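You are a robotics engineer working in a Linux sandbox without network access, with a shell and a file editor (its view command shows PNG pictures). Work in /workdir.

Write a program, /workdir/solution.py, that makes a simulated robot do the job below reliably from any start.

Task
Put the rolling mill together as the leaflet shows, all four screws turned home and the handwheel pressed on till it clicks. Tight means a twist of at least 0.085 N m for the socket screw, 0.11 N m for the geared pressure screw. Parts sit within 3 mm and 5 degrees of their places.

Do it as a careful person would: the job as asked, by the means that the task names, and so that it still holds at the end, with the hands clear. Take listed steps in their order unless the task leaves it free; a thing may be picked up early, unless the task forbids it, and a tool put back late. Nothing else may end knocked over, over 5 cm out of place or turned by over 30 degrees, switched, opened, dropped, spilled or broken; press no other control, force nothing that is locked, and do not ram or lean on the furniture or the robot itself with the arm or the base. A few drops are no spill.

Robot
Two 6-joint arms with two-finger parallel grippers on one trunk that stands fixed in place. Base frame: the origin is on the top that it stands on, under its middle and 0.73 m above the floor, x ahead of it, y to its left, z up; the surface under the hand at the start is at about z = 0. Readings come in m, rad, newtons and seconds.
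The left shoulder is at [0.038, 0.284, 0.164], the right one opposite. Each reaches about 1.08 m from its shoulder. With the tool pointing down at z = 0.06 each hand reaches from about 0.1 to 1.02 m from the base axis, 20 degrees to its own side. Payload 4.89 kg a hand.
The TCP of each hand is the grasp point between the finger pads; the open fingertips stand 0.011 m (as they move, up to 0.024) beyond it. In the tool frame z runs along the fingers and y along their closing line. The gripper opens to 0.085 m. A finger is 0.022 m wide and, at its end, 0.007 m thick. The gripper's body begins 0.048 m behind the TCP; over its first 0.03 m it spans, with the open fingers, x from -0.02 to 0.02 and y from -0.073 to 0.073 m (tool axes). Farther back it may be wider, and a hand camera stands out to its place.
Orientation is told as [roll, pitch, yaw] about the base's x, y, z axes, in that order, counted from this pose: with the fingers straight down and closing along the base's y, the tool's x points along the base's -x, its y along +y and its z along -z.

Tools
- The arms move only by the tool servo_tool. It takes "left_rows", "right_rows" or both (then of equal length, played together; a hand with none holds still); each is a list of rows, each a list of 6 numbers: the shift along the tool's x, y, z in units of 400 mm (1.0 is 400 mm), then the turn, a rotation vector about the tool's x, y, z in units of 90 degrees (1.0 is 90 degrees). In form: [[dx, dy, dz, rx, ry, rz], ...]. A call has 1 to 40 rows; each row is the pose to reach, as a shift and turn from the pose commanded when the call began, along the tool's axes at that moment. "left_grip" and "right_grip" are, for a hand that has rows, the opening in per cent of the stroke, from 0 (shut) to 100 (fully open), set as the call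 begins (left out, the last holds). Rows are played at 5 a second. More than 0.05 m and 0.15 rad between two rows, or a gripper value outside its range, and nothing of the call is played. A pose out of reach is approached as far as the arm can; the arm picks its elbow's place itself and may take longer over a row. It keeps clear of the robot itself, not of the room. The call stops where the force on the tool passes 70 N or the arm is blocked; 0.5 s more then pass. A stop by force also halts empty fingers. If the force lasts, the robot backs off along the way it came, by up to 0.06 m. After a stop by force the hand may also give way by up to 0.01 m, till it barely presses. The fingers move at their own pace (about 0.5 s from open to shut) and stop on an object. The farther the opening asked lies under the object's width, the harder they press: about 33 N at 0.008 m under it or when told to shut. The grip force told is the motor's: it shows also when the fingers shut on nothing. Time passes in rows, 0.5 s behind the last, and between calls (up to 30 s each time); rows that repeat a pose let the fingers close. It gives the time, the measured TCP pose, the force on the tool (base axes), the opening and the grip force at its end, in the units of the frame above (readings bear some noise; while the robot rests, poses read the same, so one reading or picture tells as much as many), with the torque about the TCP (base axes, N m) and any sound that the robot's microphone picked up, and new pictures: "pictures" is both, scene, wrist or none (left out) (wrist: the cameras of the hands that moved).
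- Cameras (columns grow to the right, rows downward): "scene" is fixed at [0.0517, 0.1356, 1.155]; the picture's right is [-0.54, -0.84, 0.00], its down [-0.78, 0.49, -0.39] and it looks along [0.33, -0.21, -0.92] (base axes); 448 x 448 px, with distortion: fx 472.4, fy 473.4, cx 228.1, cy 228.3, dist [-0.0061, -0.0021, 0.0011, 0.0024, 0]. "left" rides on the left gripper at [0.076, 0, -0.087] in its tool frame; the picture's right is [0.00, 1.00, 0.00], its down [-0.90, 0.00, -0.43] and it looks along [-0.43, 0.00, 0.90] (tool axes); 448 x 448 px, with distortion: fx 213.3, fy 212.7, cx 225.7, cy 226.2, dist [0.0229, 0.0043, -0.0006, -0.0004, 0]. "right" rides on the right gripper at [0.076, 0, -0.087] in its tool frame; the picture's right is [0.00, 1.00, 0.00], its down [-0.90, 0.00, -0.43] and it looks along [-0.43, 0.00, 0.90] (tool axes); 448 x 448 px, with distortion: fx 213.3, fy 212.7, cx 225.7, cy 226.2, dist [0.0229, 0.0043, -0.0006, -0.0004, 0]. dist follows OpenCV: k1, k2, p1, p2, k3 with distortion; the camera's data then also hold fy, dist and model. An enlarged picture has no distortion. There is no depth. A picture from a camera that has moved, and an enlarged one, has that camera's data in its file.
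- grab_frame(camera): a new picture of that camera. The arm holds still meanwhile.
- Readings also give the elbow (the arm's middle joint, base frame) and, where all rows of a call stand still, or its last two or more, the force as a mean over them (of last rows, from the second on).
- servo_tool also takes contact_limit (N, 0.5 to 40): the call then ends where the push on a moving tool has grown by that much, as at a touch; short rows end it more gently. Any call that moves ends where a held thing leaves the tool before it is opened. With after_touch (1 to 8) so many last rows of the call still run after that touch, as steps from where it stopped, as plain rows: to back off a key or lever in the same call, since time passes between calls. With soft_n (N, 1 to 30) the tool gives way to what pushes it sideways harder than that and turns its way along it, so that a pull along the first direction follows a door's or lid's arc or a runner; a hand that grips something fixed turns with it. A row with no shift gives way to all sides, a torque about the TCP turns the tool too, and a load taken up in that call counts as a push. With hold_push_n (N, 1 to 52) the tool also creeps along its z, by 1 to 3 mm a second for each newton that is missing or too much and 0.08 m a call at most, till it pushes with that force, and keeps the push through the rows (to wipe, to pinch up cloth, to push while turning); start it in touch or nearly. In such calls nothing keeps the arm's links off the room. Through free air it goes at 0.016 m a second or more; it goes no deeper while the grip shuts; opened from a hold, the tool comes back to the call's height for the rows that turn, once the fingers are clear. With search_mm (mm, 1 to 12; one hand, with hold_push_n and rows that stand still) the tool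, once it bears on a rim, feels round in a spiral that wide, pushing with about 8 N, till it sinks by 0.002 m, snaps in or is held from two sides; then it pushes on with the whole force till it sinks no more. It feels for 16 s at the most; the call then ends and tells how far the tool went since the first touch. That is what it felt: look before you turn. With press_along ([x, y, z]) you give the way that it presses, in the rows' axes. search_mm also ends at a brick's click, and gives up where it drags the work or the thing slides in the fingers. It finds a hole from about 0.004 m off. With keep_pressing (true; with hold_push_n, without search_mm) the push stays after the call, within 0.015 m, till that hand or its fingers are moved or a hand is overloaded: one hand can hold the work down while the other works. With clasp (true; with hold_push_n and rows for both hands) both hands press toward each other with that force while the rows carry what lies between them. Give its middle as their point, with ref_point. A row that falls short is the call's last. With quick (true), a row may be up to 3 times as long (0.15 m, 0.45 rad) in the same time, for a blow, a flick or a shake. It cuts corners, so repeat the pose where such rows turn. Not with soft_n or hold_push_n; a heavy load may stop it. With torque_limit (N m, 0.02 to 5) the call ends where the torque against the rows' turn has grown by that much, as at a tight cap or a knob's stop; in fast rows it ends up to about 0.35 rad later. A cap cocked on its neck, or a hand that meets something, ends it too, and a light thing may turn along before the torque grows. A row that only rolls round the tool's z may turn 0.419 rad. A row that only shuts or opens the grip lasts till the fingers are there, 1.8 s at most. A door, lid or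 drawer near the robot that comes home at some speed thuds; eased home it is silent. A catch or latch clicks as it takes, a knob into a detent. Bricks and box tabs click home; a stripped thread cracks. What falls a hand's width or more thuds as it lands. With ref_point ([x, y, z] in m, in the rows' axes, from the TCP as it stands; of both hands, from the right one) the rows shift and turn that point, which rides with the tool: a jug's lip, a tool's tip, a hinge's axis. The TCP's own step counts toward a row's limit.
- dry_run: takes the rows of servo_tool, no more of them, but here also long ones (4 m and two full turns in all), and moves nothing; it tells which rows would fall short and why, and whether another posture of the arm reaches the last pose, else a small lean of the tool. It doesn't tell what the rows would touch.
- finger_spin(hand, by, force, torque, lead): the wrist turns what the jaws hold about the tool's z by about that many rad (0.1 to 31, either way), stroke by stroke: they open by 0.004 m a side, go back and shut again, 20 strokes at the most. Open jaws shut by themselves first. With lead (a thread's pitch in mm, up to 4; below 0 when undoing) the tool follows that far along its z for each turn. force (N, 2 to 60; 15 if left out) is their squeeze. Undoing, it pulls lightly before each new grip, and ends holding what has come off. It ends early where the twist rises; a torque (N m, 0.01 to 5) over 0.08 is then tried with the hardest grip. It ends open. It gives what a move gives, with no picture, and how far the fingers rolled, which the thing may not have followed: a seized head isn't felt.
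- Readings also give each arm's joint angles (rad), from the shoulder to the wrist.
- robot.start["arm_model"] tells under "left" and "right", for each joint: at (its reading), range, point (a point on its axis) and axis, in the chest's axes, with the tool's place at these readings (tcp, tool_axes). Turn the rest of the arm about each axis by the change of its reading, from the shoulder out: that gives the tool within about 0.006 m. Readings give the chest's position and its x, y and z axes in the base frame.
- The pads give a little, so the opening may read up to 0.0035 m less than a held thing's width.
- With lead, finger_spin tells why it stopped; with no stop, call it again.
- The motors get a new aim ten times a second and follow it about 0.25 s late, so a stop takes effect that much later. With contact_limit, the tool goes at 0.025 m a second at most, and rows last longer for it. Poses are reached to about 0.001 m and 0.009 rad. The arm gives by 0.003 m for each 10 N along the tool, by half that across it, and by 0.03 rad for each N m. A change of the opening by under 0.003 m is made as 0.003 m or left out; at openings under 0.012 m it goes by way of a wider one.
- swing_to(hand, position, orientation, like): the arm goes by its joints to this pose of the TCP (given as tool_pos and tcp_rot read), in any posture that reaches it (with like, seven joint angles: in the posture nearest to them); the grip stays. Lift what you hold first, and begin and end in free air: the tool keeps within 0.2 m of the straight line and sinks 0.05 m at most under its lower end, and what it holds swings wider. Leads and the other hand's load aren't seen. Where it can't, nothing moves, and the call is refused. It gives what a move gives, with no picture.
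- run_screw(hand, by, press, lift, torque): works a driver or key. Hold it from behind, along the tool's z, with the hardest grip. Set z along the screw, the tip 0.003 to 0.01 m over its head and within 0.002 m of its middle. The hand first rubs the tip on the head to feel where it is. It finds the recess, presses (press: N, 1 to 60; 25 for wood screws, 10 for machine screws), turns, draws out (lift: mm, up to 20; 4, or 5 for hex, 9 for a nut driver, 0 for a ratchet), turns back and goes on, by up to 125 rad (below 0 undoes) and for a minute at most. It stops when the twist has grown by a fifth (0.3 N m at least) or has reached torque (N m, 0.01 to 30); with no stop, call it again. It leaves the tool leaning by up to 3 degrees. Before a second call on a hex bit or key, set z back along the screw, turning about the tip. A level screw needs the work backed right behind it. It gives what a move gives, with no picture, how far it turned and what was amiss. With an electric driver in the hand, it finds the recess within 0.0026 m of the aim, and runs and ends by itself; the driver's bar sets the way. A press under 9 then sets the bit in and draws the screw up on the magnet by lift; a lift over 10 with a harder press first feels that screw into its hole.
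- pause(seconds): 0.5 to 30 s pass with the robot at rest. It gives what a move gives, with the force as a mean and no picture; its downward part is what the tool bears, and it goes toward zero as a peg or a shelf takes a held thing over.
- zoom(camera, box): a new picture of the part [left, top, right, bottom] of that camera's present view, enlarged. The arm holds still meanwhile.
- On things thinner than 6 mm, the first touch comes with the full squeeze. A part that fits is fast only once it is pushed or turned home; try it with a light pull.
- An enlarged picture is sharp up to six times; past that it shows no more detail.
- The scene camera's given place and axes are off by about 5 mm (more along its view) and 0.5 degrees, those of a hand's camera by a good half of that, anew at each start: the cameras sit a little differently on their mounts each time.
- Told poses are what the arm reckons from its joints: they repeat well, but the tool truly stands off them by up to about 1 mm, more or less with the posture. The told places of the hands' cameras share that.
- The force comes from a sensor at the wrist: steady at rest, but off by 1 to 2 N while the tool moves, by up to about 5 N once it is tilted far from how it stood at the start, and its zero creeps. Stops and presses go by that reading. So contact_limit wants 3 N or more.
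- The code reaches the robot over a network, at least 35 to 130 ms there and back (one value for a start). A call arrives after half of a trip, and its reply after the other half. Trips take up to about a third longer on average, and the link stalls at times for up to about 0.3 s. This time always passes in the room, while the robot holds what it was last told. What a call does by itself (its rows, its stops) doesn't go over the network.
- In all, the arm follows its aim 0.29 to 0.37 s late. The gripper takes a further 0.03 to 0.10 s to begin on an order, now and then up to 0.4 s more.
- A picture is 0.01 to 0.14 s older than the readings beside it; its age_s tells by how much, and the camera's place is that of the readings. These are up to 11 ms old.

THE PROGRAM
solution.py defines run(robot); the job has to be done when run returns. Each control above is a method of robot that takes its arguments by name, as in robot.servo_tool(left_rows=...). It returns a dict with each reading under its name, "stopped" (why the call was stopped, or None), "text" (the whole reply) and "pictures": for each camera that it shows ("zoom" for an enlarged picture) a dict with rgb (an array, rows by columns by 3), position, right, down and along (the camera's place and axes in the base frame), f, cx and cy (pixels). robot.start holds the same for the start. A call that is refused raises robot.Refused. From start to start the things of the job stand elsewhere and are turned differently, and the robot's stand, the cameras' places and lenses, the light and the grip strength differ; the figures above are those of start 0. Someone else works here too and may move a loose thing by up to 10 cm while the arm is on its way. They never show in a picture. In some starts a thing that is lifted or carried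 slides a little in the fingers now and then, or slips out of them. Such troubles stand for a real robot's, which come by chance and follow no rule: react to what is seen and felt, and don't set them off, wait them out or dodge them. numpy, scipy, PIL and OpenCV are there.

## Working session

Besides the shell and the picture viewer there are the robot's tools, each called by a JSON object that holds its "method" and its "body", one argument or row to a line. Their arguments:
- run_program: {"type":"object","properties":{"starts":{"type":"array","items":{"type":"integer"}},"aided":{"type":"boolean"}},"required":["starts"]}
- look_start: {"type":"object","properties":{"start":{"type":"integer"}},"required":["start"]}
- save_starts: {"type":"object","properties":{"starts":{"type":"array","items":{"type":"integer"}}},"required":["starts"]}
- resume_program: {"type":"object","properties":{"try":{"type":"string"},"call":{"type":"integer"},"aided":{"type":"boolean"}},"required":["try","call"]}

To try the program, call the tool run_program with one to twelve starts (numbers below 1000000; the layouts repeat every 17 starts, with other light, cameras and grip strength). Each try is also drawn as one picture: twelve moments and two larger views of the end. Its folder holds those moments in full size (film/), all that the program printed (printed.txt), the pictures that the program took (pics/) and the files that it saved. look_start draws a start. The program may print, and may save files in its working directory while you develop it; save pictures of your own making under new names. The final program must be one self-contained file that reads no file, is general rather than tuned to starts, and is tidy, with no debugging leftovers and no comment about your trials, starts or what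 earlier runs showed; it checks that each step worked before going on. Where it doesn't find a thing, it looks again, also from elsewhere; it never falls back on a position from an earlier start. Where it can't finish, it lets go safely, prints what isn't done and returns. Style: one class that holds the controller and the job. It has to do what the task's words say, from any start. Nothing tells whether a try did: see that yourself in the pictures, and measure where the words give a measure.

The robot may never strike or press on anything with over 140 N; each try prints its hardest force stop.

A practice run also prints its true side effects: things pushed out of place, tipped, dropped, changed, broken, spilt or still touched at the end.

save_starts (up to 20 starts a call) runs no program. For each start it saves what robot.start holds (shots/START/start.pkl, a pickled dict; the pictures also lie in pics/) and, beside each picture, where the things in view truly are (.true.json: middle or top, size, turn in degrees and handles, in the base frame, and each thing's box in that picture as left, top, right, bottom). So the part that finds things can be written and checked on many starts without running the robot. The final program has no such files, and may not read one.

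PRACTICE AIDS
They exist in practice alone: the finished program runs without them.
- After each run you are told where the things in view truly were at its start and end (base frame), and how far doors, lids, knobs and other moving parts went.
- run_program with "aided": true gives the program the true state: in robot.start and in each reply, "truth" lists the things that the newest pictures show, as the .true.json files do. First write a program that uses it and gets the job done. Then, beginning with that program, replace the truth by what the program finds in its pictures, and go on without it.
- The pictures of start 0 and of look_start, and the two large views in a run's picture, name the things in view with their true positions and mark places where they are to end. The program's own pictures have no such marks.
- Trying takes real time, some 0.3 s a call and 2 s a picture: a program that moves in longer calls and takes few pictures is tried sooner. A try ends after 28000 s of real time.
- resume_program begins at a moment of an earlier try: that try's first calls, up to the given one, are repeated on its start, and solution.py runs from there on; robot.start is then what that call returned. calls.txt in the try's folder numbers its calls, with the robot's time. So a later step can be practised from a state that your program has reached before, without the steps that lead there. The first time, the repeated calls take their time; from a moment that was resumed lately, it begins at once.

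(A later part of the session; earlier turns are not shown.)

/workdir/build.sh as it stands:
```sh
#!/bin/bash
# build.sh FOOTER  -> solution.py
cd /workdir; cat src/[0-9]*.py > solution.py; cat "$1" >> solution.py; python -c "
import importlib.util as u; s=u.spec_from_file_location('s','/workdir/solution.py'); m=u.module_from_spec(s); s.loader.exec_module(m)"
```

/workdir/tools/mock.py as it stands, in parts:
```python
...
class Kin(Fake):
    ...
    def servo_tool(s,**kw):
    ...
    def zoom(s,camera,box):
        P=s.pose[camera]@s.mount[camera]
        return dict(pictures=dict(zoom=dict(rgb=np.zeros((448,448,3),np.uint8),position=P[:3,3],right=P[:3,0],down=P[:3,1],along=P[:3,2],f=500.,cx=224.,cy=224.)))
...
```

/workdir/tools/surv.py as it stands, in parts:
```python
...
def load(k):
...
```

```bash
cd /workdir && grep -n "^\[44[2-8] " runs/025_start25/log.txt | cut -c1-700; ls runs/025_start25/v | tail -32; python tools/mont.py 2>&1 | head -3; cat tools/mont.py
```

```text
388:[442 t527 r817]  match socket screw 1 score 0.47 at [353.39 -33.58 167.65] moved [ 0.11 -0.19  1.47  0.01  3.19  0.02]
389:[443 t527 r818]  match bridged frame 1 score 0.74 at [379.39 -64.23  83.8 ] moved [ 0.45  0.38 -0.14 -0.    0.    0.03]
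390:[444 t528 r819]  glide 6.3 None True err [-0.13 -0.65  0.81 -0.25  0.   -0.15] F [-2.1 -0.9 -2.2]
391:[445 t529 r820]  glide 5.2 6 True err [-0.23  0.19 -0.13 -0.13  0.   -0.15] F [-2.4 -1.7 -1.8]
392:[446 t531 r823]  call servo_tool left {'contact_limit': 5} w9.1 F [-2.2 -1.1 -3.1] T [-0.05  0.2   0.14] {'stopped': 'touch'}
393:[446 t531 r823]  glide 7.3 5 False err [ 2.9   0.42 -1.16 -0.13  0.   -0.15] F [-2.2 -1.1 -3.1]
394:[447 t535 r829]  call servo_tool left {'hold_push_n': 8, 'search_mm': 3, 'press_along': [-0.9495051005503605, -0.0014329542174217763, 0.31374832377410444]} w0.0 F [-1.5  0.2 -2.6] T [0.   0.12 0.16] {'stopped': 'stopped in row 3 (left hand): the held thing left the tool; the commanded pose is now the measured one', 'the left tool went since the first touch': [0.0047, 0.0011, -0.001]}
395:[447 t535 r829] TROUBLE the socket screw slipped out
396:[448 t537 r831]  glide 30.0 15 True err [ 0.4  -0.02  0.25  0.   -0.    0.02] F [-2.3 -0.3 -2.1]
0357_070a.jpg
0358_071a.jpg
0367_072a.jpg
0368_073a.jpg
0377_074a.jpg
0377_074b.jpg
0377_075a.jpg
0408_076a.jpg
0408_076b.jpg
0408_077a.jpg
0408_077b.jpg
0408_078a.jpg
0412_079a.jpg
0412_079b.jpg
0412_079c.jpg
0412_080a.jpg
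0412_080b.jpg
0412_080c.jpg
0412_081a.jpg
0433_082a.jpg
0433_082b.jpg
0433_083a.jpg
0433_083b.jpg
0433_084a.jpg
0442_085a.jpg
0443_086a.jpg
0536_087a.jpg
0536_087b.jpg
0536_088a.jpg
0543_089a.jpg
0543_089b.jpg
0543_090a.jpg
Traceback (most recent call last):
  File "/workdir/tools/mont.py", line 12, in <module>
    mont(sys.argv[4:],sys.argv[1],int(sys.argv[2]),float(sys.argv[3]))
import sys
from PIL import Image
def mont(files,out,cols,scale=1.0):
    ims=[Image.open(f).convert('RGB') for f in files]
    w=int(max(i.width for i in ims)*scale);h=int(max(i.height for i in ims)*scale)
    rows=(len(ims)+cols-1)//cols
    M=Image.new('RGB',(w*cols,h*rows))
    for k,i in enumerate(ims):
        M.paste(i.resize((int(i.width*scale),int(i.height*scale)),Image.LANCZOS),((k%cols)*w,(k//cols)*h))
    M.save(out)
if __name__=='__main__':
    mont(sys.argv[4:],sys.argv[1],int(sys.argv[2]),float(sys.argv[3]))
```

```bash
cd /workdir && ls runs/025_start27 runs/025_start27/film runs/025_start27/pics | head -60; grep -n "TROUBLE" runs/025_start*/log.txt | cut -c1-150
```

```text
runs/025_start27:
calls.txt
ck_0.pkl
ck_1.pkl
ck_2.pkl
ck_3.pkl
ck_4.pkl
ck_5.pkl
ck_6.pkl
ck_7.pkl
ck_8.pkl
ck_9.pkl
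film
film.png
log.txt
pics
pics_1048.pkl
pics_1106.pkl
pics_430.pkl
pics_466.pkl
pics_502.pkl
pics_594.pkl
pics_60.pkl
pics_652.pkl
pics_710.pkl
pics_726.pkl
pics_784.pkl
pics_842.pkl
pics_858.pkl
pics_916.pkl
pics_974.pkl
pics_990.pkl
printed.txt
solution.py
v

runs/025_start27/film:
00_0s.png
01_67s.png
02_93s.png
03_136s.png
04_173s.png
05_246s.png
06_307s.png
07_430s.png
08_535s.png
09_735s.png
10_862s.png
11_971s.png

runs/025_start27/pics:
000_left.json
000_left.png
000_right.json
000_right.png
000_scene.json
000_scene.png
006_zoom.json
006_zoom.png
007_zoom.json
runs/025_start17/log.txt:61:[112 t128 r236] TROUBLE the bearing is not where it was
runs/025_start17/log.txt:100:[169 t203 r338] TROUBLE the bearing is not where it was
runs/025_start17/log.txt:163:[246 t301 r458] TROUBLE the fingers find no hold on the bearing
runs/025_start17/log.txt:178:[262 t325 r478] TROUBLE the fingers missed the bearing
runs/025_start17/log.txt:189:[287 t344 r506] TROUBLE the fingers find no hold on the bearing
runs/025_start25/log.txt:152:[190 t218 r377] TROUBLE the saddle is not where it was
runs/025_start25/log.txt:342:[377 t436 r686] TROUBLE the socket screw is not where it was
runs/025_start25/log.txt:344:[380 t444 r695] TROUBLE the left arm was stopped on its way
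runs/025_start25/log.txt:395:[447 t535 r829] TROUBLE the socket screw slipped out
runs/025_start25/log.txt:417:[536 t598 r941] TROUBLE the fingers find no hold on the socket screw
runs/025_start25/log.txt:423:[543 t603 r949] TROUBLE the socket screw is not where it was
runs/025_start27/log.txt:214:[255 t290 r480] TROUBLE the fingers find no hold on the saddle
runs/025_start27/log.txt:392:[409 t488 r735] TROUBLE the block slipped out
runs/025_start27/log.txt:413:[445 t527 r788] TROUBLE the block slipped out
runs/025_start27/log.txt:433:[481 t568 r841] TROUBLE the block slipped out
runs/025_start27/log.txt:515:[576 t684 r1001] TROUBLE the bridge slipped out
runs/025_start27/log.txt:539:[710 t750 r1153] TROUBLE the bridge is not to be found
runs/025_start27/log.txt:561:[842 t827 r1309] TROUBLE the bridge is not to be found
runs/025_start27/log.txt:583:[974 t901 r1483] TROUBLE the bridge is not to be found
runs/025_start27/log.txt:605:[1106 t970 r1649] TROUBLE the bridge is not to be found
```

```bash
cd /workdir && sed -n '200,216p;378,452p' runs/025_start27/log.txt | cut -c1-250; sed -n '340,346p' runs/025_start25/log.txt | cut -c1-400
```

```text
[249 t290 r461]   dry left row 3 (row 3: the arm would meet the other arm; short by 0.004 m and 0.0 rad; no clear posture reaches the last pose from here; it
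[249 t290 r461]  travel left [ 260.73 -293.3   119.75] False err 
[250 t290 r465]   dry right row 1, 2, 3 (row 1: the arm would meet the other arm; short by 0.058 m and 0.0 rad; no clear posture reaches the last pose from he
[250 t290 r465]  travel right [ 380. -600.  450.] False err 
[251 t290 r467]   dry left row 1, 2, 3, 4, 5, 6, 7, 8, 9, 10, 11, 12 (row 1: the arm would meet the other arm; short by 0.004 m and 0.087 rad; no clear postu
[251 t290 r467]  travel left [ 265.68 -321.45  131.59] False err 
[252 t290 r471]   dry right row 1, 2, 3 (row 1: the arm would meet the other arm; short by 0.058 m and 0.0 rad; no clear posture reaches the last pose from he
[252 t290 r471]  travel right [ 380. -600.  450.] False err 
[253 t290 r473]   dry left row 1, 2, 3, 4, 5, 6, 7, 8, 9, 10, 11, 12 (row 1: the arm would meet the other arm; short by 0.005 m and 0.105 rad; no clear postu
[253 t290 r473]  travel left [ 269.15 -341.15  131.59] False err 
[254 t290 r476]   dry right row 1, 2, 3 (row 1: the arm would meet the other arm; short by 0.058 m and 0.0 rad; no clear posture reaches the last pose from he
[254 t290 r476]  travel right [ 380. -600.  450.] False err 
[255 t290 r478]   dry left row 1, 2, 3, 4, 5, 6 (row 1: the arm would meet the other arm; short by 0.06 m and 0.0 rad; no clear posture reaches the last pose
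[255 t290 r478]  travel left [ 274.47 -371.36  139.63] False err 
[255 t290 r480] TROUBLE the fingers find no hold on the saddle
[256 t311 r483]  glide 30.0 15 True err [ 2.65 -0.1   3.13  0.    0.   -0.  ] F [-1.2  0.1 -1.7]
[257 t311 r487]   dry right row 1, 2, 3 (row 1: the arm would meet the other arm; short by 0.093 m and 0.0 rad; no clear posture reaches the last pose from he
[395 t472 r715] STEP 7 block
[396 t473 r716]  call servo_tool right {'right_grip': 60.0} w51.5 F [ 0.3 -0.1 -0.3] T [0.   0.03 0.  ] {}
[398 t476 r720]  travel right [425.63 -40.21 135.91] True err [ 0.46  0.17 -0.55 -0.1  -0.23 -0.23]
[401 t479 r723]  travel right [464.28 -62.52 131.45] True err [ 0.27 -0.39 -0.75 -0.17  0.17  0.06]
[402 t479 r724]  match block 2 score 0.59 at [465.5  -65.11   8.68] moved [ 1.22 -2.59  1.07 -0.36  0.3  -0.21]
[402 t479 r724]  match block 2 score 0.52 at [465.26 -64.9    9.26] moved [-0.24  0.2  -0.   -0.    0.    0.12]
[402 t479 r724]  match block 1 score 0.68 at [465.52 -64.61   9.26] moved [ 0.26  0.29 -0.   -0.    0.   -0.28]
[402 t479 r724] grip block right cost 0.55 open 51 tool z [-0. -0. -1.] at [465.52 -64.61  33.1 ]
[403 t480 r725]  glide 39.2 None True err [ 0.52 -0.69  0.9  -0.11  0.17 -0.31] F [0.1 0.4 0.1]
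[404 t483 r728]  glide 55.1 6 True err [-0.08 -0.28  0.1  -0.11  0.23  0.2 ] F [0.4 0.3 0.3]
[405 t484 r729]  glide 3.9 6 True err [ 0.3  -0.41 -0.3  -0.    0.23  0.2 ] F [0.6 0.1 0.2]
[406 t485 r731]  call servo_tool right {'right_grip': 0.0} w30.8 F [0.6 0.  0. ] T [0.   0.06 0.04] {}
[407 t486 r733]  glide 39.7 None True err [-0.04  0.13 -0.5   0.17 -0.17  0.14] F [ 0.6 -0.2 -1.3]
[409 t488 r735]  call servo_tool right {} w0.0 F [ 0.5 -0.4 -0.3] T [0.05 0.05 0.  ] {'stopped': 'stopped in row 4 (right hand): the held thing left the tool; the commanded pose is now the measured one'}
[409 t488 r735] TROUBLE the block slipped out
[410 t489 r737]  glide 30.0 15 True err [ 0.12 -0.26 -0.4   0.   -0.    0.  ] F [ 0.8 -0.5  0.1]
[412 t492 r739]  travel right [ 500.   -164.82  450.  ] True err [ 0.4   0.12 -0.5  -0.34 -0.    0.17]
[413 t493 r740]  call servo_tool right {'right_grip': 100.0} w85.1 F [ 0.7 -0.2  0.1] T [0.03 0.06 0.02] {}
[421 t496 r749]  travel right [ 380. -600.  450.] True err [ 0.2   0.   -1.4   0.   -0.23  0.11]
[423 t501 r754]  travel left [500.    35.18 450.  ] True err [-0.1   0.92 -0.1   0.11 -0.11  0.11]
[424 t502 r755]  call servo_tool left {'left_grip': 100.0} w85.1 F [-0.1  0.2  0.2] T [-0.01 -0.02  0.  ] {}
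[430 t502 r762] find block [(0.62, 468, -65, 9), (0.21, 604, -194, 17), (0.21, 763, -187, 17)]
[431 t507 r765]  call servo_tool right {'right_grip': 60.0} w51.2 F [0.5 0.2 0. ] T [0.   0.06 0.02] {}
[433 t511 r770]  travel left [380. 600. 450.] True err [ 0.8   0.4   0.1   0.23 -0.23  0.12]
[436 t516 r774]  travel right [ 490.44 -103.45  137.55] True err [ 0.69  0.2   0.65 -0.15 -0.06  0.14]
[439 t518 r777]  travel right [468.13 -64.8  133.1 ] True err [ 0.33  0.06 -0.3   0.17 -0.12 -0.28]
[440 t518 r778]  match block 2 score 0.59 at [465.09 -65.13   8.36] moved [-3.04 -0.33 -0.9   0.51 -0.16  0.86]
[440 t518 r778]  match block 2 score 0.53 at [465.68 -65.9    9.26] moved [ 0.59 -0.77 -0.    0.   -0.   -0.11]
[440 t518 r778]  match block 1 score 0.60 at [464.96 -65.53   9.26] moved [-0.72  0.37  0.   -0.    0.    0.06]
[440 t518 r778] grip block right cost 0.55 open 51 tool z [ 0.  0. -1.] at [464.96 -65.53  33.1 ]
[441 t520 r779]  glide 40.5 None True err [-0.18  0.49  0.6  -0.23  0.23  0.13] F [0.4 0.1 0. ]
[442 t523 r782]  glide 55.4 6 True err [-0.03  0.09  0.9  -0.23  0.23  0.13] F [ 0.5 -0.3  0.1]
[443 t524 r783]  glide 3.1 6 True err [ 0.01  0.18  0.2  -0.23  0.23  0.13] F [ 0.4  0.1 -0.2]
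[444 t525 r786]  call servo_tool right {'right_grip': 0.0} w30.8 F [0.3 0.3 0.3] T [0.01 0.11 0.04] {}
[445 t527 r788]  call servo_tool right {} w0.0 F [ 0.8 -0.1 -0.1] T [0.02 0.11 0.01] {'stopped': 'stopped in row 5 (right hand): the held thing left the tool; the commanded pose is now the measured one'}
[445 t527 r788] TROUBLE the block slipped out
[446 t529 r791]  glide 30.0 15 True err [-0.01  0.22 -0.   -0.11 -0.06  0.  ] F [0.4 0.  0.2]
[449 t535 r797]  travel right [ 500.   -165.46  450.  ] True err [-0.2   0.16  0.4  -0.11 -0.23  0.06]
[450 t536 r799]  call servo_tool right {'right_grip': 100.0} w85.1 F [ 0.5 -0.3  0.4] T [ 0.03  0.08 -0.01] {}
[458 t540 r807]  travel right [ 380. -600.  450.] True err [ 0.3   0.3  -1.3   0.   -0.23  0.  ]
[460 t544 r811]  travel left [500.    34.54 450.  ] True err [-0.2  -0.44  0.8  -0.11 -0.23  0.06]
[466 t544 r819] find block [(0.62, 462, -65, 9), (0.48, 464, -66, 49), (0.21, 764, -189, 16)]
[467 t548 r822]  call servo_tool right {'right_grip': 60.0} w51.2 F [-0.4  0.2  0.1] T [-0.02 -0.06  0.  ] {}
[469 t552 r825]  travel left [380. 600. 450.] True err [ 0.3   0.4   0.    0.29 -0.17  0.12]
[472 t557 r829]  travel right [ 484.8  -103.36  137.55] True err [ 0.55  1.18  0.51 -0.15  0.06  0.14]
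[475 t560 r831]  travel right [462.48 -64.72 133.1 ] True err [ 0.45  0.02 -0.4  -0.17  0.11 -0.24]
[476 t560 r832]  match block 2 score 0.59 at [462.52 -65.42   8.82] moved [ 0.04 -0.7  -0.44  0.4  -0.17  0.23]
[476 t560 r832]  match block 2 score 0.57 at [462.76 -65.83   9.26] moved [ 0.24 -0.41  0.   -0.    0.    0.07]
[476 t560 r832]  match block 1 score 0.60 at [462.25 -65.79   9.26] moved [-0.5   0.04  0.   -0.   -0.   -0.18]
[476 t560 r832] grip block right cost 0.55 open 51 tool z [ 0.  0. -1.] at [462.25 -65.79  33.1 ]
[477 t561 r834]  glide 40.4 None True err [-0.42  0.17  0.5  -0.23  0.   -0.06] F [0.8 0.1 0.6]
[478 t564 r836]  glide 55.5 6 True err [-0.06 -0.29  0.5  -0.23  0.   -0.06] F [ 0.7  0.4 -0.1]
[479 t565 r838]  glide 3.5 6 True err [ 0.07 -0.23 -0.3  -0.23  0.   -0.06] F [1.  0.5 0.4]
[480 t567 r840]  call servo_tool right {'right_grip': 0.0} w30.8 F [0.  0.4 0.1] T [-0.05  0.03  0.03] {}
[481 t568 r841]  call servo_tool right {} w0.0 F [0.2 0.3 0. ] T [-0.03  0.03  0.  ] {'stopped': 'stopped in row 4 (right hand): the held thing left the tool; the commanded pose is now the measured one'}
[481 t568 r841] TROUBLE the block slipped out
[482 t570 r843]  glide 30.0 15 True err [-0.27  0.42  0.3  -0.   -0.11  0.  ] F [0.1 0.6 0.2]
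[485 t576 r850]  travel right [ 500.  -165.7  450. ] True err [-0.4  -0.1   0.1  -0.11 -0.23 -0.  ]
[486 t578 r851]  call servo_tool right {'right_grip': 100.0} w85.1 F [ 0.3 -0.2  0.1] T [0.04 0.03 0.  ] {}
[494 t581 r858]  travel right [ 380. -600.  450.] True err [ 0.   -0.2   0.3  -0.34 -0.4  -0.12]
[496 t585 r861]  travel left [500.   34.3 450. ] True err [-0.2  -0.8   0.3  -0.06 -0.17 -0.  ]
[502 t585 r869] find block [(0.62, 465, -66, 9), (0.49, 461, -65, 50), (0.22, 764, -186, 17)]
[503 t590 r871]  call servo_tool right {'right_grip': 60.0} w51.2 F [0.7 0.5 0. ] T [-0.04  0.08  0.01] {}
[505 t594 r874]  travel left [380. 600. 450.] True err [ 0.5  -0.2   0.    0.11  0.    0.  ]
[508 t599 r879]  travel right [ 487.23 -105.03  137.55] True err [ 0.54  0.87  0.52 -0.08 -0.12  0.23]
[511 t602 r883]  travel right [464.92 -66.39 133.1 ] True err [ 0.56  0.12  0.2   0.   -0.23  0.17]
[512 t602 r884]  match block 2 score 0.60 at [462.28 -66.51   9.04] moved [-2.64 -0.13 -0.21  0.37 -0.23  0.18]
[512 t602 r884]  match block 2 score 0.58 at [462.37 -66.72   9.26] moved [ 0.09 -0.21  0.    0.    0.    0.16]
[512 t602 r884]  match block 1 score 0.61 at [461.99 -66.83   9.26] moved [-0.38 -0.11  0.    0.   -0.   -0.22]
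[512 t602 r884] grip block right cost 0.55 open 51 tool z [ 0.  0. -1.] at [461.99 -66.83  33.1 ]
[513 t603 r885]  glide 40.0 None True err [ 0.63 -0.06  0.9   0.   -0.29  0.28] F [0.7 0.1 0.6]
[514 t606 r887]  glide 55.1 6 True err [ 0.23  0.31  0.5  -0.29  0.12 -0.17] F [ 0.3 -0.2 -0.1]
[515 t607 r888]  glide 3.5 6 True err [ 0.03  0.6   0.9  -0.4   0.12 -0.23] F [0.4 0.2 0. ]
[516 t609 r891]  call servo_tool right {'right_grip': 0.0} w30.8 F [ 0.5 -0.7  2.8] T [0.05 0.15 0.03] {}
[517 t610 r894]  glide 39.8 None True err [-0.16  0.67  0.3  -0.11 -0.11 -0.23] F [ 0.9  0.  -1.6]
[377 t436 r686]  match socket screw 2 score 0.19 at [ 459.8  -333.92   14.21] moved [ 0.72  0.93  3.78  0.31 -2.19  2.31]
[377 t436 r686]  match socket screw 1 score 0.20 at [ 459.86 -333.85   14.21] moved [ 0.07  0.07  0.   -0.    0.    0.14]
[377 t436 r686] TROUBLE the socket screw is not where it was
[378 t438 r689]  glide 30.0 15 True err [ 0.01 -0.32  0.3  -0.11  0.   -0.  ] F [ 0.6 -0.1 -0.4]
[380 t444 r695] TROUBLE the left arm was stopped on its way
[382 t446 r697]  travel left [380. 600. 450.] True err [ 0.6   0.   -0.8   0.4  -0.06  0.23]
[384 t448 r699]  travel right [ 499.86 -433.85  450.  ] True err [-0.24  0.15 -0.5   0.23  0.23 -0.  ]
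```

```bash
cd /workdir && python tools/mont.py /tmp/m.jpg 4 0.8 runs/025_start25/v/{0377_074a,0377_074b,0408_077a,0412_081a,0433_083a,0433_084a,0442_085a,0443_086a}.jpg
```

```text
(no output)
```

View /tmp/m.jpg

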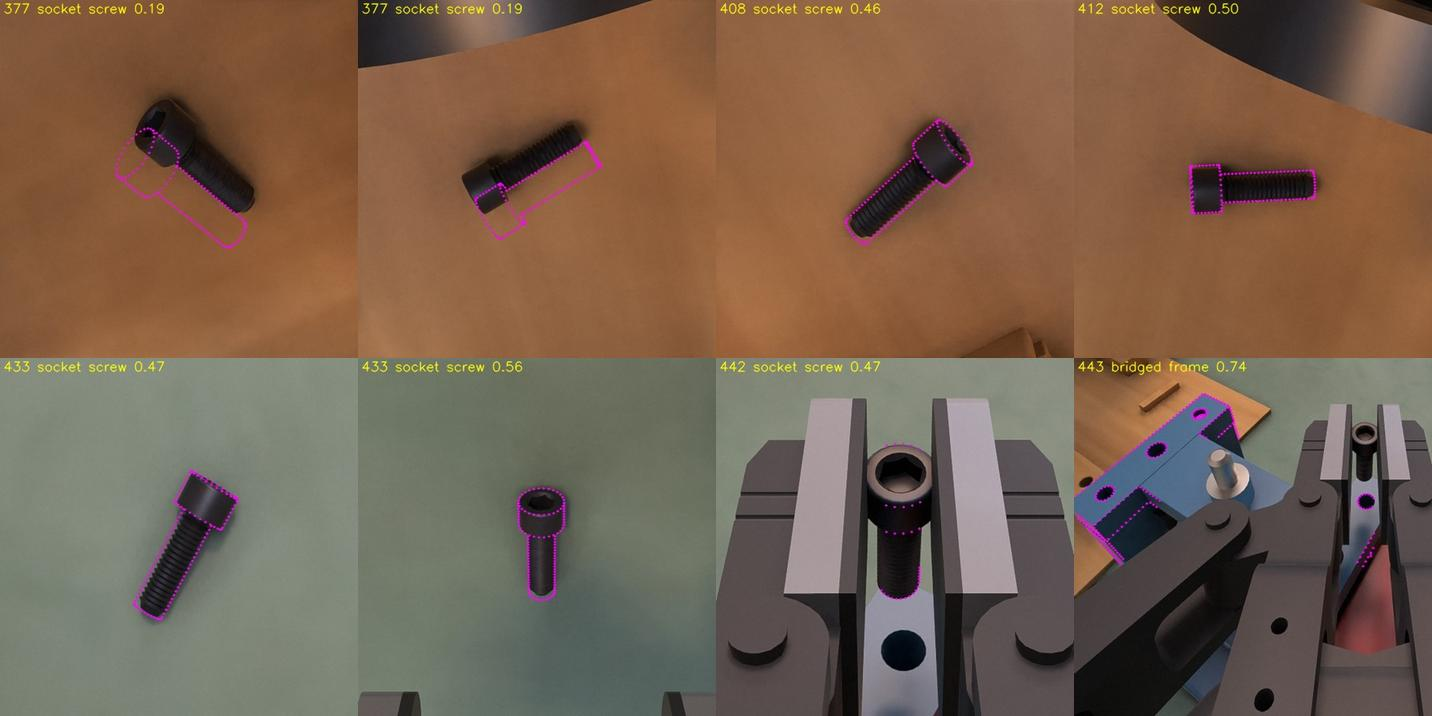

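View /workdir/runs/025_start27/film.png

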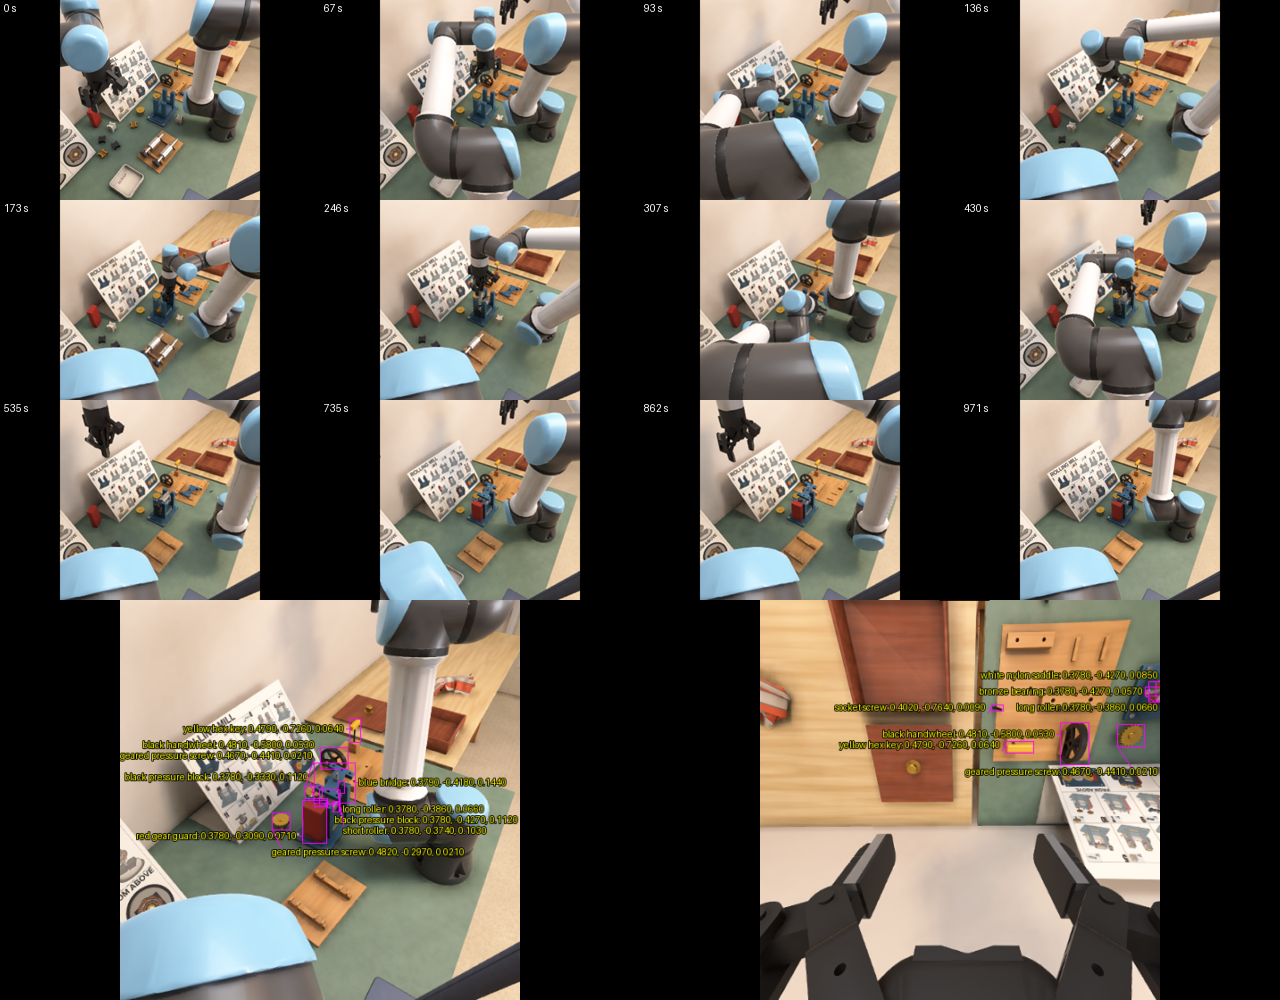

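```bash
cd /workdir && for s in 27 25; do echo == $s; grep -E "STEP|grip [a-z]+ (left|right)|roller (left|right)|inserted|TROUBLE|_grip': 0.0" runs/025_start$s/log.txt | cut -c1-150 | head -0; awk '/_grip.: 0.0/{print; f=1} f&&/match/{print; f=0} /inserted|TROUBLE/{print}' runs/025_start$s/log.txt | cut -c1-170 | head -48; done; cat runs/025_start27/printed.txt | tail -5; grep -n "" runs/025_start27/calls.txt | sed -n '405,411p'
```

```text
== 27
[85 t89 r174]  call servo_tool left {'left_grip': 0.0} w30.8 F [ 0.3 -1.3  1.8] T [0.05 0.02 0.  ] {}
[91 t96 r190]  match bearing 1 score 0.51 at [ 378.36 -331.76  162.41] moved [ 0.46  0.49 -0.06  0.08 -0.59 -0.06]
[97 t106 r208] inserted bearing left 0.2110664669964826
[136 t158 r268]  call servo_tool right {'right_grip': 0.0} w30.8 F [1.3 0.1 0.9] T [ 0.02  0.17 -0.01] {}
[140 t164 r280]  match bearing 1 score 0.53 at [ 378.18 -427.21  160.01] moved [-0.64 -0.05  0.05  0.   -0.13 -0.1 ]
[146 t173 r294] inserted bearing left 0.001010576831913666
[165 t197 r320]  call servo_tool left {'left_grip': 0.0} w35.6 F [-0.3  1.2  0.3] T [-0.03 -0.01  0.03] {}
[171 t204 r330]  match long roller 1 score 0.57 at [ 379.46 -383.94  172.44] moved [-0.25  0.65 -0.25 -0.   -0.92  0.02]
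[177 t214 r344] inserted long roller left -0.26274299601353623
[196 t240 r374]  call servo_tool right {'right_grip': 0.0} w30.8 F [1.  0.  0.7] T [0.   0.13 0.  ] {}
[200 t246 r385]  match saddle 1 score 0.52 at [ 378.8  -334.33  170.63] moved [-0.72 -0.02 -0.47  0.07  0.59 -0.12]
[206 t255 r398] inserted saddle left 1.0163689611782354
[255 t290 r480] TROUBLE the fingers find no hold on the saddle
[300 t345 r538]  call servo_tool right {'right_grip': 0.0} w33.9 F [0.7 0.2 0.1] T [-0.04  0.07 -0.04] {}
[314 t365 r560]  match saddle 2 score 0.52 at [ 420.91 -180.34   18.62] moved [ 0.81 -0.84 -0.01 -0.3   0.17 -0.21]
[318 t371 r566]  call servo_tool right {'right_grip': 0.0} w30.8 F [0.2 0.4 0.5] T [-0.06  0.02  0.01] {}
[322 t377 r575]  match saddle 1 score 0.55 at [ 379.27 -427.7   171.73] moved [-0.1  -0.28 -0.67 -0.18  0.54 -0.  ]
[328 t386 r590] inserted saddle left 0.4658643301984425
[348 t410 r619]  call servo_tool left {'left_grip': 0.0} w35.6 F [-0.3 -0.8  0.5] T [ 0.08 -0.04  0.  ] {}
[354 t417 r630]  match short roller 1 score 0.58 at [ 378.94 -372.31  175.28] moved [ 0.46  0.17 -1.2  -0.    0.59 -0.01]
[360 t427 r644] inserted short roller left 0.8076646370313367
[379 t454 r679]  call servo_tool right {'right_grip': 0.0} w30.8 F [-0.4  0.   2.7] T [-0.05  0.05  0.02] {}
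[384 t461 r696]  match block 1 score 0.73 at [ 378.91 -332.5   159.76] moved [-1.52  0.04  0.11 -0.06 -0.34  0.03]
[390 t468 r708] inserted block left 0.14715124668453158
[406 t485 r731]  call servo_tool right {'right_grip': 0.0} w30.8 F [0.6 0.  0. ] T [0.   0.06 0.04] {}
[409 t488 r735] TROUBLE the block slipped out
[440 t518 r778]  match block 2 score 0.59 at [465.09 -65.13   8.36] moved [-3.04 -0.33 -0.9   0.51 -0.16  0.86]
[444 t525 r786]  call servo_tool right {'right_grip': 0.0} w30.8 F [0.3 0.3 0.3] T [0.01 0.11 0.04] {}
[445 t527 r788] TROUBLE the block slipped out
[476 t560 r832]  match block 2 score 0.59 at [462.52 -65.42   8.82] moved [ 0.04 -0.7  -0.44  0.4  -0.17  0.23]
[480 t567 r840]  call servo_tool right {'right_grip': 0.0} w30.8 F [0.  0.4 0.1] T [-0.05  0.03  0.03] {}
[481 t568 r841] TROUBLE the block slipped out
[512 t602 r884]  match block 2 score 0.60 at [462.28 -66.51   9.04] moved [-2.64 -0.13 -0.21  0.37 -0.23  0.18]
[516 t609 r891]  call servo_tool right {'right_grip': 0.0} w30.8 F [ 0.5 -0.7  2.8] T [0.05 0.15 0.03] {}
[521 t617 r907]  match block 1 score 0.73 at [ 379.28 -426.55  160.5 ] moved [-1.55  0.34  0.07  0.02 -0.09 -0.09]
[527 t624 r920] inserted block left 0.40289754552159496
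[543 t642 r943]  call servo_tool right {'right_grip': 0.0} w54.0 F [ 0.7 -0.6  0. ] T [0.08 0.11 0.03] {}
[548 t649 r958]  match guard 1 score 0.45 at [ 378.37 -309.83  209.92] moved [-0.22  0.28  0.93 -0.07 -0.29 -0.01]
[554 t660 r974] inserted guard left 1.1651205942401395
[573 t679 r996]  call servo_tool right {'right_grip': 0.0} w31.9 F [1.  2.2 2.3] T [-0.14  0.16  0.1 ] {}
[576 t684 r1001] TROUBLE the bridge slipped out
[710 t750 r1153] TROUBLE the bridge is not to be found
[842 t827 r1309] TROUBLE the bridge is not to be found
[974 t901 r1483] TROUBLE the bridge is not to be found
[1106 t970 r1649] TROUBLE the bridge is not to be found
== 25
[90 t93 r181]  call servo_tool left {'left_grip': 0.0} w30.8 F [0.8 1.  2.5] T [-0.07  0.14  0.  ] {}
[94 t98 r193]  match bearing 1 score 0.52 at [378.85 -32.69 161.4 ] moved [-0.09  0.24 -0.09 -0.06 -0.13  0.09]
[100 t108 r212] inserted bearing left -0.11541291382850884
[116 t127 r235]  call servo_tool left {'left_grip': 0.0} w30.8 F [0.7 0.2 0.6] T [0.01 0.12 0.01] {}
[120 t132 r248]  match bearing 1 score 0.53 at [ 378.42 -126.62  161.38] moved [-1.03  0.28  0.13 -0.05 -0.37  0.07]
[126 t142 r266] inserted bearing left -0.012640257001374427
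[142 t160 r290]  call servo_tool left {'left_grip': 0.0} w35.7 F [ 2.  -0.9 -0.1] T [ 0.14  0.09 -0.06] {}
[146 t164 r296]  match long roller 1 score 0.54 at [379.31 -85.17 170.82] moved [ 0.44  0.74 -0.27 -0.    0.1   0.06]
[152 t174 r308] inserted long roller left 0.5138250266685155
[168 t192 r330]  call servo_tool left {'left_grip': 0.0} w30.8 F [0.4 0.6 0.6] T [-0.07  0.1   0.  ] {}
[172 t198 r343]  match saddle 1 score 0.56 at [379.54 -33.15 168.63] moved [-0.81  0.11  1.69  0.02 -0.06  0.  ]
[178 t207 r363] inserted saddle left 0.5692062355655629
[190 t218 r377] TROUBLE the saddle is not where it was
[219 t241 r408]  call servo_tool left {'left_grip': 0.0} w30.8 F [0.3 0.5 0.6] T [-0.07  0.05  0.  ] {}
[223 t246 r417]  match saddle 1 score 0.55 at [ 378.01 -126.94  168.61] moved [-0.15  0.1   1.8   0.04 -0.35 -0.04]
[229 t255 r434] inserted saddle left 1.0099681048500697
[245 t272 r453]  call servo_tool left {'left_grip': 0.0} w35.3 F [-0.6 -0.2 -0.2] T [0.04 0.09 0.03] {}
[249 t276 r458]  match short roller 1 score 0.53 at [379.22 -74.55 172.18] moved [-0.3   0.89 -0.31 -0.   -0.05  0.  ]
[255 t285 r468] inserted short roller left 0.02960333084994018
[271 t302 r488]  call servo_tool left {'left_grip': 0.0} w30.8 F [ 0.6 -0.2  0.7] T [0.02 0.08 0.  ] {}
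[275 t308 r498]  match block 1 score 0.70 at [379.73 -32.57 160.48] moved [-1.16 -0.    0.14 -0.03  0.06  0.01]
[281 t315 r508] inserted block left -0.03450456310967031
[297 t332 r528]  call servo_tool left {'left_grip': 0.0} w31.2 F [ 1.2 -0.3  0.4] T [0.03 0.12 0.01] {}
[301 t337 r537]  match block 1 score 0.73 at [ 380.04 -127.59  160.47] moved [-0.69  0.21  0.44  0.03 -0.09 -0.07]
[307 t343 r548] inserted block left -0.12243194543953342
[323 t360 r568]  call servo_tool left {'left_grip': 0.0} w54.0 F [ 0.2 -0.1  3.6] T [0.02 0.14 0.01] {}
[328 t369 r583]  match guard 1 score 0.57 at [378.88  -8.06 209.55] moved [ 0.55  0.56  0.97  0.   -0.16  0.01]
[334 t380 r603] inserted guard left 0.8529509262825181
[353 t401 r633]  call servo_tool left {'left_grip': 0.0} w31.9 F [0.4 0.8 1. ] T [0.01 0.12 0.  ] {}
[357 t406 r641]  match bridge 1 score 0.69 at [379.45 -79.93 171.51] moved [-0.34  0.93 -0.38  0.01  0.3   0.05]
[363 t413 r651] inserted bridge left 0.44588388212972574
[377 t436 r686] TROUBLE the socket screw is not where it was
[380 t444 r695] TROUBLE the left arm was stopped on its way
[416 t488 r764]  call servo_tool left {'left_grip': 0.0} w25.8 F [0.1 0.  0.4] T [0.01 0.01 0.03] {}
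[433 t512 r798]  match socket screw 2 score 0.51 at [241.72 -79.8    4.25] moved [ 1.86  0.17 -0.5  -0.07  2.61  0.23]
[437 t519 r805]  call servo_tool left {'left_grip': 0.0} w9.5 F [0.2 0.1 1.3] T [-0.01  0.04  0.  ] {}
[442 t527 r817]  match socket screw 1 score 0.47 at [353.39 -33.58 167.65] moved [ 0.11 -0.19  1.47  0.01  3.19  0.02]
[447 t535 r829] TROUBLE the socket screw slipped out
[536 t598 r941] TROUBLE the fingers find no hold on the socket screw
[543 t603 r949] TROUBLE the socket screw is not where it was
failed 9 the bridge is not to be found
405:405 483.8 s servo_tool
406:406 484.8 s servo_tool
407:407 486.2 s servo_tool
408:408 486.3 s dry_run
409:409 487.6 s servo_tool
410:410 489.4 s servo_tool
411:411 489.5 s dry_run
```

```bash
cd /workdir && cat > foot/slip.py <<'E'


def run(robot):
    z = [[0.0] * 6]
    for k in range(14):
        r = robot.servo_tool(right_rows=[[0, 0, -0.004 / 0.4, 0, 0, 0]])
        print(k, round(r["t"], 1), round(r["right_tool_pos"][2], 4), r["right_width"], r["right_grasp_force"], r["right_ft_force"], r["stopped"])
        if k % 3 == 0 or r["stopped"]:
            robot.zoom(camera="right", box=[150, 190, 300, 340])
        if r["stopped"]:
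            break
E
./build.sh foot/slip.py
```

```text
(no output)
```

{"method": "resume_program", "body": {
  "try": "025_start27",
  "call": 480
}}

```text
start 27: the program ran to its end; ended at 571 s after 8 calls; force stops 0; side effects: none; picture: runs/026_start27/film.png
truly, at the start (base frame, m): bronze bearing middle [0.464, -0.209, 0.009], turned 132.0 degrees; bronze bearing middle [0.484, 0.0, 0.009], turned -1.0 degrees; white nylon saddle middle [0.273, -0.362, 0.019], turned 100.0 degrees; white nylon saddle middle [0.551, -0.135, 0.019], turned 11.0 degrees; black pressure block middle [0.464, -0.065, 0.009], turned 71.0 degrees; black pressure block middle [0.544, -0.055, 0.009], turned -140.0 degrees; long roller middle [0.231, -0.154, 0.031], turned 173.0 degrees; short roller middle [0.304, -0.152, 0.031], turned 173.0 degrees; red gear guard middle [0.643, -0.119, 0.059], turned 16.0 degrees; blue bridge middle [0.326, -0.604, 0.032], turned 76.0 degrees; geared tee handle middle [0.132, -0.641, 0.021], turned 51.0 degrees; socket screw middle [0.208, -0.688, 0.004], turned 176.0 degrees; socket screw middle [0.402, -0.764, 0.009], turned -109.0 degrees; geared pressure screw middle [0.482, -0.297, 0.021], turned 98.0 degrees; geared pressure screw middle [0.467, -0.441, 0.021], turned 106.0 degrees; black handwheel middle [0.481, -0.58, 0.053], turned 0.0 degrees
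truly, at the end (base frame, m): bronze bearing middle [0.378, -0.333, 0.057], turned 90.0 degrees; bronze bearing middle [0.378, -0.427, 0.057], turned -90.0 degrees; white nylon saddle middle [0.378, -0.427, 0.085], turned 90.0 degrees; white nylon saddle middle [0.378, -0.333, 0.085], turned -90.0 degrees; black pressure block middle [0.464, -0.064, 0.009], turned 72.0 degrees; black pressure block middle [0.378, -0.333, 0.112], turned 90.0 degrees; long roller middle [0.378, -0.386, 0.066], turned 180.0 degrees; short roller middle [0.378, -0.374, 0.103], turned -180.0 degrees; red gear guard middle [0.643, -0.119, 0.059], turned 16.0 degrees; blue bridge middle [0.326, -0.604, 0.032], turned 76.0 degrees; socket screw middle [0.208, -0.688, 0.004], turned 176.0 degrees; geared pressure screw middle [0.482, -0.297, 0.021], turned 98.0 degrees; geared pressure screw middle [0.467, -0.441, 0.021], turned 106.0 degrees; black handwheel middle [0.481, -0.58, 0.053], turned 0.0 degrees; scrap tray middle [0.308, 0.042, 0.012], turned -90.0 degrees; roller rest middle [0.267, -0.158, 0.016], turned -97.0 degrees
0 567.5 0.036 0.0308 38.1 [0.4, 0.6, -1.2] None
1 568.4 0.0406 0.0308 37.8 [0.3, 0.3, -0.9] None
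2 569.2 0.0445 0.0308 38.1 [0.1, 0.0, -1.7] None
3 570.0 0.0494 0.0311 0.0 [0.2, 0.2, 0.3] None
4 570.6 0.0502 0.0 28.9 [-0.2, 0.4, 0.2] stopped in row 1 (right hand): the held thing left the tool; the commanded pose is now the measured one
```

```bash
cd /workdir && sed -n '160,199p;215,240p' runs/025_start27/log.txt | cut -c1-230 | grep -v glide; sed -n '334,345p' runs/025_start25/log.txt | cut -c1-300; sed -n '376,382p' runs/025_start25/calls.txt
```

```text
[219 t269 r414]  travel left [ 272.74 -389.81  152.11] False err 
[221 t272 r416]  travel right [ 220. -820.  450.] True err [ 0.6  -0.5  -0.4  -0.17  0.11  0.11]
[222 t272 r417]   dry left row 13, 14 (row 13: the arm would meet the other arm; short by 0.029 m and 0.035 rad; no clear posture reaches the last pose from 
[222 t272 r417]  travel left [ 249.52 -321.3   147.  ] False err 
[224 t274 r419]  travel right [ 380. -600.  450.] True err [ 0.1  -0.2  -0.3  -0.    0.23  0.17]
[225 t274 r420]   dry left row 13 (row 13: the arm would meet the other arm; short by 0.042 m and 0.052 rad; no clear posture reaches the last pose from here
[225 t274 r420]  travel left [ 272.74 -348.65  154.45] False err 
[226 t274 r421]   dry left row 13 (row 13: the arm would meet the other arm; short by 0.048 m and 0.052 rad; no clear posture reaches the last pose from here
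[226 t274 r421]  travel left [ 258.59 -386.02  152.11] False err 
[228 t277 r423]  travel right [ 220. -820.  450.] True err [ 0.2  -0.7  -0.1  -0.17  0.11  0.23]
[229 t277 r423]   dry left row 13 (row 13: the arm would meet the other arm; short by 0.083 m and 0.017 rad; another posture of the arm reaches the last pose
[230 t277 r424]   dry left row 13, 14 (row 13: the arm would meet the other arm; short by 0.016 m and 0.0 rad; another posture of the arm reaches the last po
[233 t284 r430]  travel left [ 272.74 -315.08  147.  ] True err [ 0.27  0.06 -0.26  0.09 -0.11  0.09]
[235 t284 r432]   dry right row 1, 2, 3 (row 1: the arm would meet the other arm; short by 0.056 m and 0.0 rad; no clear posture reaches the last pose from he
[235 t284 r432]  travel right [ 380. -600.  450.] False err 
[236 t284 r432]   dry left row 1, 2, 3, 4, 5, 6, 7, 8 (row 1: the arm would meet the other arm; short by 0.01 m and 0.122 rad; no clear posture reaches the l
[236 t284 r432]  travel left [ 272.74 -361.51  146.45] False err 
[237 t284 r436]   dry right row 1, 2, 3 (row 1: the arm would meet the other arm; short by 0.056 m and 0.0 rad; no clear posture reaches the last pose from he
[237 t284 r436]  travel right [ 380. -600.  450.] False err 
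[238 t284 r437]   dry left row 1, 2, 3, 4, 5, 6, 7 (row 1: the arm would meet the other arm; short by 0.007 m and 0.07 rad; no clear posture reaches the last
[238 t284 r437]  travel left [ 242.45 -366.84  131.9 ] False err 
[239 t290 r441]  call servo_tool left {'left_grip': 63.529411764705884} w54.0 F [-1.3  1.2 -1.2] T [-0.18 -0.11  0.17] {}
[240 t290 r442]   dry right row 1, 2, 3 (row 1: the arm would meet the other arm; short by 0.058 m and 0.0 rad; no clear posture reaches the last pose from he
[240 t290 r442]  travel right [ 380. -600.  450.] False err 
[241 t290 r443]   dry left row 1, 2, 3, 4, 5 (row 1: the arm would meet the other arm; short by 0.019 m and 0.14 rad; no clear posture reaches the last pose 
[241 t290 r443]  travel left [ 271.   -351.66  135.63] False err 
[242 t290 r447]   dry right row 1, 2, 3 (row 1: the arm would meet the other arm; short by 0.058 m and 0.0 rad; no clear posture reaches the last pose from he
[242 t290 r447]  travel right [ 380. -600.  450.] False err 
[243 t290 r447]   dry left row 1, 2, 3 (row 1: the arm would meet the other arm; short by 0.004 m and 0.07 rad; no clear posture reaches the last pose from h
[243 t290 r447]  travel left [ 265.68 -321.45  131.59] False err 
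[244 t290 r451]   dry right row 1, 2, 3 (row 1: the arm would meet the other arm; short by 0.058 m and 0.0 rad; no clear posture reaches the last pose from he
[244 t290 r451]  travel right [ 380. -600.  450.] False err 
[245 t290 r452]   dry left row 1, 2, 3 (row 1: the arm would meet the other arm; short by 0.014 m and 0.157 rad; no clear posture reaches the last pose from 
[245 t290 r452]  travel left [ 269.15 -341.15  131.59] False err 
[246 t290 r456]   dry right row 1, 2, 3 (row 1: the arm would meet the other arm; short by 0.058 m and 0.0 rad; no clear posture reaches the last pose from he
[246 t290 r456]  travel right [ 380. -600.  450.] False err 
[247 t290 r457]   dry left row 1, 2, 3, 4, 5, 6, 7, 8, 9, 10, 11, 12 (row 1: the arm would meet the other arm; short by 0.006 m and 0.122 rad; no clear postu
[247 t290 r457]  travel left [ 271.   -351.66  135.63] False err 
[248 t290 r461]   dry right row 1, 2, 3 (row 1: the arm would meet the other arm; short by 0.058 m and 0.0 rad; no clear posture reaches the last pose from he
[248 t290 r461]  travel right [ 380. -600.  450.] False err 
[257 t311 r487]   dry right row 1, 2, 3 (row 1: the arm would meet the other arm; short by 0.093 m and 0.0 rad; no clear posture reaches the last pose from he
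[257 t311 r487]  travel right [ 380. -600.  450.] False err 
[258 t311 r488]   dry left row 1, 2, 3, 4, 5, 6, 7 (row 1: the arm would meet the other arm; short by 0.056 m and 0.105 rad; no clear posture reaches the las
[258 t311 r488]  travel left [ 301.04 -361.51  152.11] False err 
[259 t311 r489]   dry right row 1, 2, 3 (row 1: the arm would meet the other arm; short by 0.093 m and 0.0 rad; no clear posture reaches the last pose from he
[259 t311 r489]  travel right [ 380. -600.  450.] False err 
[260 t311 r490]   dry left row 1, 2, 3, 4, 5 (row 1: the arm would meet the other arm; short by 0.057 m and 0.14 rad; no clear posture reaches the last pose 
[260 t311 r490]  travel left [ 297.25 -375.66  152.11] False err 
[261 t311 r492]   dry left row 1, 2, 3, 4, 5, 6, 7, 8, 9, 10 (row 1: the arm would meet the other arm; short by 0.007 m and 0.332 rad; no clear posture reach
[261 t311 r492]  travel left [ 272.74 -294.58  137.72] False err 
[262 t311 r493]   dry right row 1, 2, 3 (row 1: the arm would meet the other arm; short by 0.093 m and 0.0 rad; no clear posture reaches the last pose from he
[262 t311 r493]  travel right [ 380. -600.  450.] False err 
[263 t311 r493]   dry left row 1, 2, 3, 4 (row 1: the arm would meet the other arm; short by 0.02 m and 0.279 rad; no clear posture reaches the last pose fro
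[263 t311 r493]  travel left [ 261.6  -355.08  154.45] False err 
[264 t311 r494]   dry left row 1, 2, 3, 4 (row 1: the arm would meet the other arm; short by 0.021 m and 0.279 rad; no clear posture reaches the last pose fr
[264 t311 r494]  travel left [ 232.52 -338.29  147.  ] False err 
[265 t311 r494]   dry right row 1, 2, 3 (row 1: the arm would meet the other arm; short by 0.093 m and 0.0 rad; no clear posture reaches the last pose from he
[265 t311 r494]  travel right [ 380. -600.  450.] False err 
[266 t311 r495]   dry left row 1, 2, 3, 4, 5, 6, 7, 8 (row 1: the arm would meet the other arm; short by 0.056 m and 0.14 rad; no clear posture reaches the l
[266 t311 r495]  travel left [ 297.25 -347.36  152.11] False err 
[267 t311 r495]   dry right row 1, 2, 3 (row 1: the arm would meet the other arm; short by 0.093 m and 0.0 rad; no clear posture reaches the last pose from he
[267 t311 r495]  travel right [ 380. -600.  450.] False err 
[268 t311 r496]   dry left row 1, 2, 3 (row 1: the arm would meet the other arm; short by 0.042 m and 0.279 rad; no clear posture reaches the last pose from 
[268 t311 r496]  travel left [ 286.89 -386.02  152.11] False err 
[269 t311 r496]   dry right row 1, 2, 3 (row 1: the arm would meet the other arm; short by 0.093 m and 0.0 rad; no clear posture reaches the last pose from he
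[368 t417 r657] CHECKPOINT 10
[368 t417 r657] STEP 10 socket screw
[369 t426 r673]  call servo_tool left {'left_grip': 55.294117647058826} w47.5 F [ 0.6 -0.5  0.3] T [ 0.07  0.08 -0.02] {}
[371 t430 r677]  travel right [ 380. -600.  450.] True err [ 1.   -0.1   0.4  -0.11  0.   -0.11]
[373 t432 r680]  travel left [ 451.74 -330.61  141.35] True err [-0.26  0.14 -0.02 -0.25 -0.06  0.07]
[376 t436 r685]  travel left [ 459.   -334.86  130.99] True err [ 0.36  0.62 -0.21 -0.09  0.21 -0.39]
[377 t436 r686]  match socket screw 2 score 0.19 at [ 459.8  -333.92   14.21] moved [ 0.72  0.93  3.78  0.31 -2.19  2.31]
[377 t436 r686]  match socket screw 1 score 0.20 at [ 459.86 -333.85   14.21] moved [ 0.07  0.07  0.   -0.    0.    0.14]
[377 t436 r686] TROUBLE the socket screw is not where it was
[378 t438 r689]  glide 30.0 15 True err [ 0.01 -0.32  0.3  -0.11  0.   -0.  ] F [ 0.6 -0.1 -0.4]
[380 t444 r695] TROUBLE the left arm was stopped on its way
[382 t446 r697]  travel left [380. 600. 450.] True err [ 0.6   0.   -0.8   0.4  -0.06  0.23]
376 436.4 s servo_tool
377 436.5 s zoom
378 438.5 s servo_tool
379 438.7 s dry_run
380 443.7 s servo_tool
381 443.8 s dry_run
382 446.0 s servo_tool
```

```bash
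cd /workdir && ls shots | head -30; python - <<'E'
import json,glob
for t in json.load(open(sorted(glob.glob('shots/3/pics/*scene*.true.json'))[0])) if True else []:
    print(t)
E
sed -n 1,60p tools/off.py
```

```text
0
1
10
11
12
13
14
15
16
2
3
4
5
6
7
8
9
time_s
things
import sys,os,pickle,time
sys.path.insert(0,'/workdir/tools'); os.makedirs('/tmp/off',exist_ok=True)
import glob
open('/tmp/all.py','w').write(''.join(open(f).read() for f in sorted(glob.glob('/workdir/src/[0-9]*.py'))))
exec(compile(open('/tmp/all.py').read(),'/tmp/all.py','exec'))
import dev
from dev import Image
class Fake:
    Refused=ValueError
    def __init__(s,k=0): s.start=pickle.load(open(f'/workdir/shots/{k}/start.pkl','rb'))
    def dry_run(s,**kw): return {}
Dev=dev.attach(globals())
def new(k=0,resume=None):
    os.chdir('/tmp/off'); return Dev(Fake(k),resume)
```

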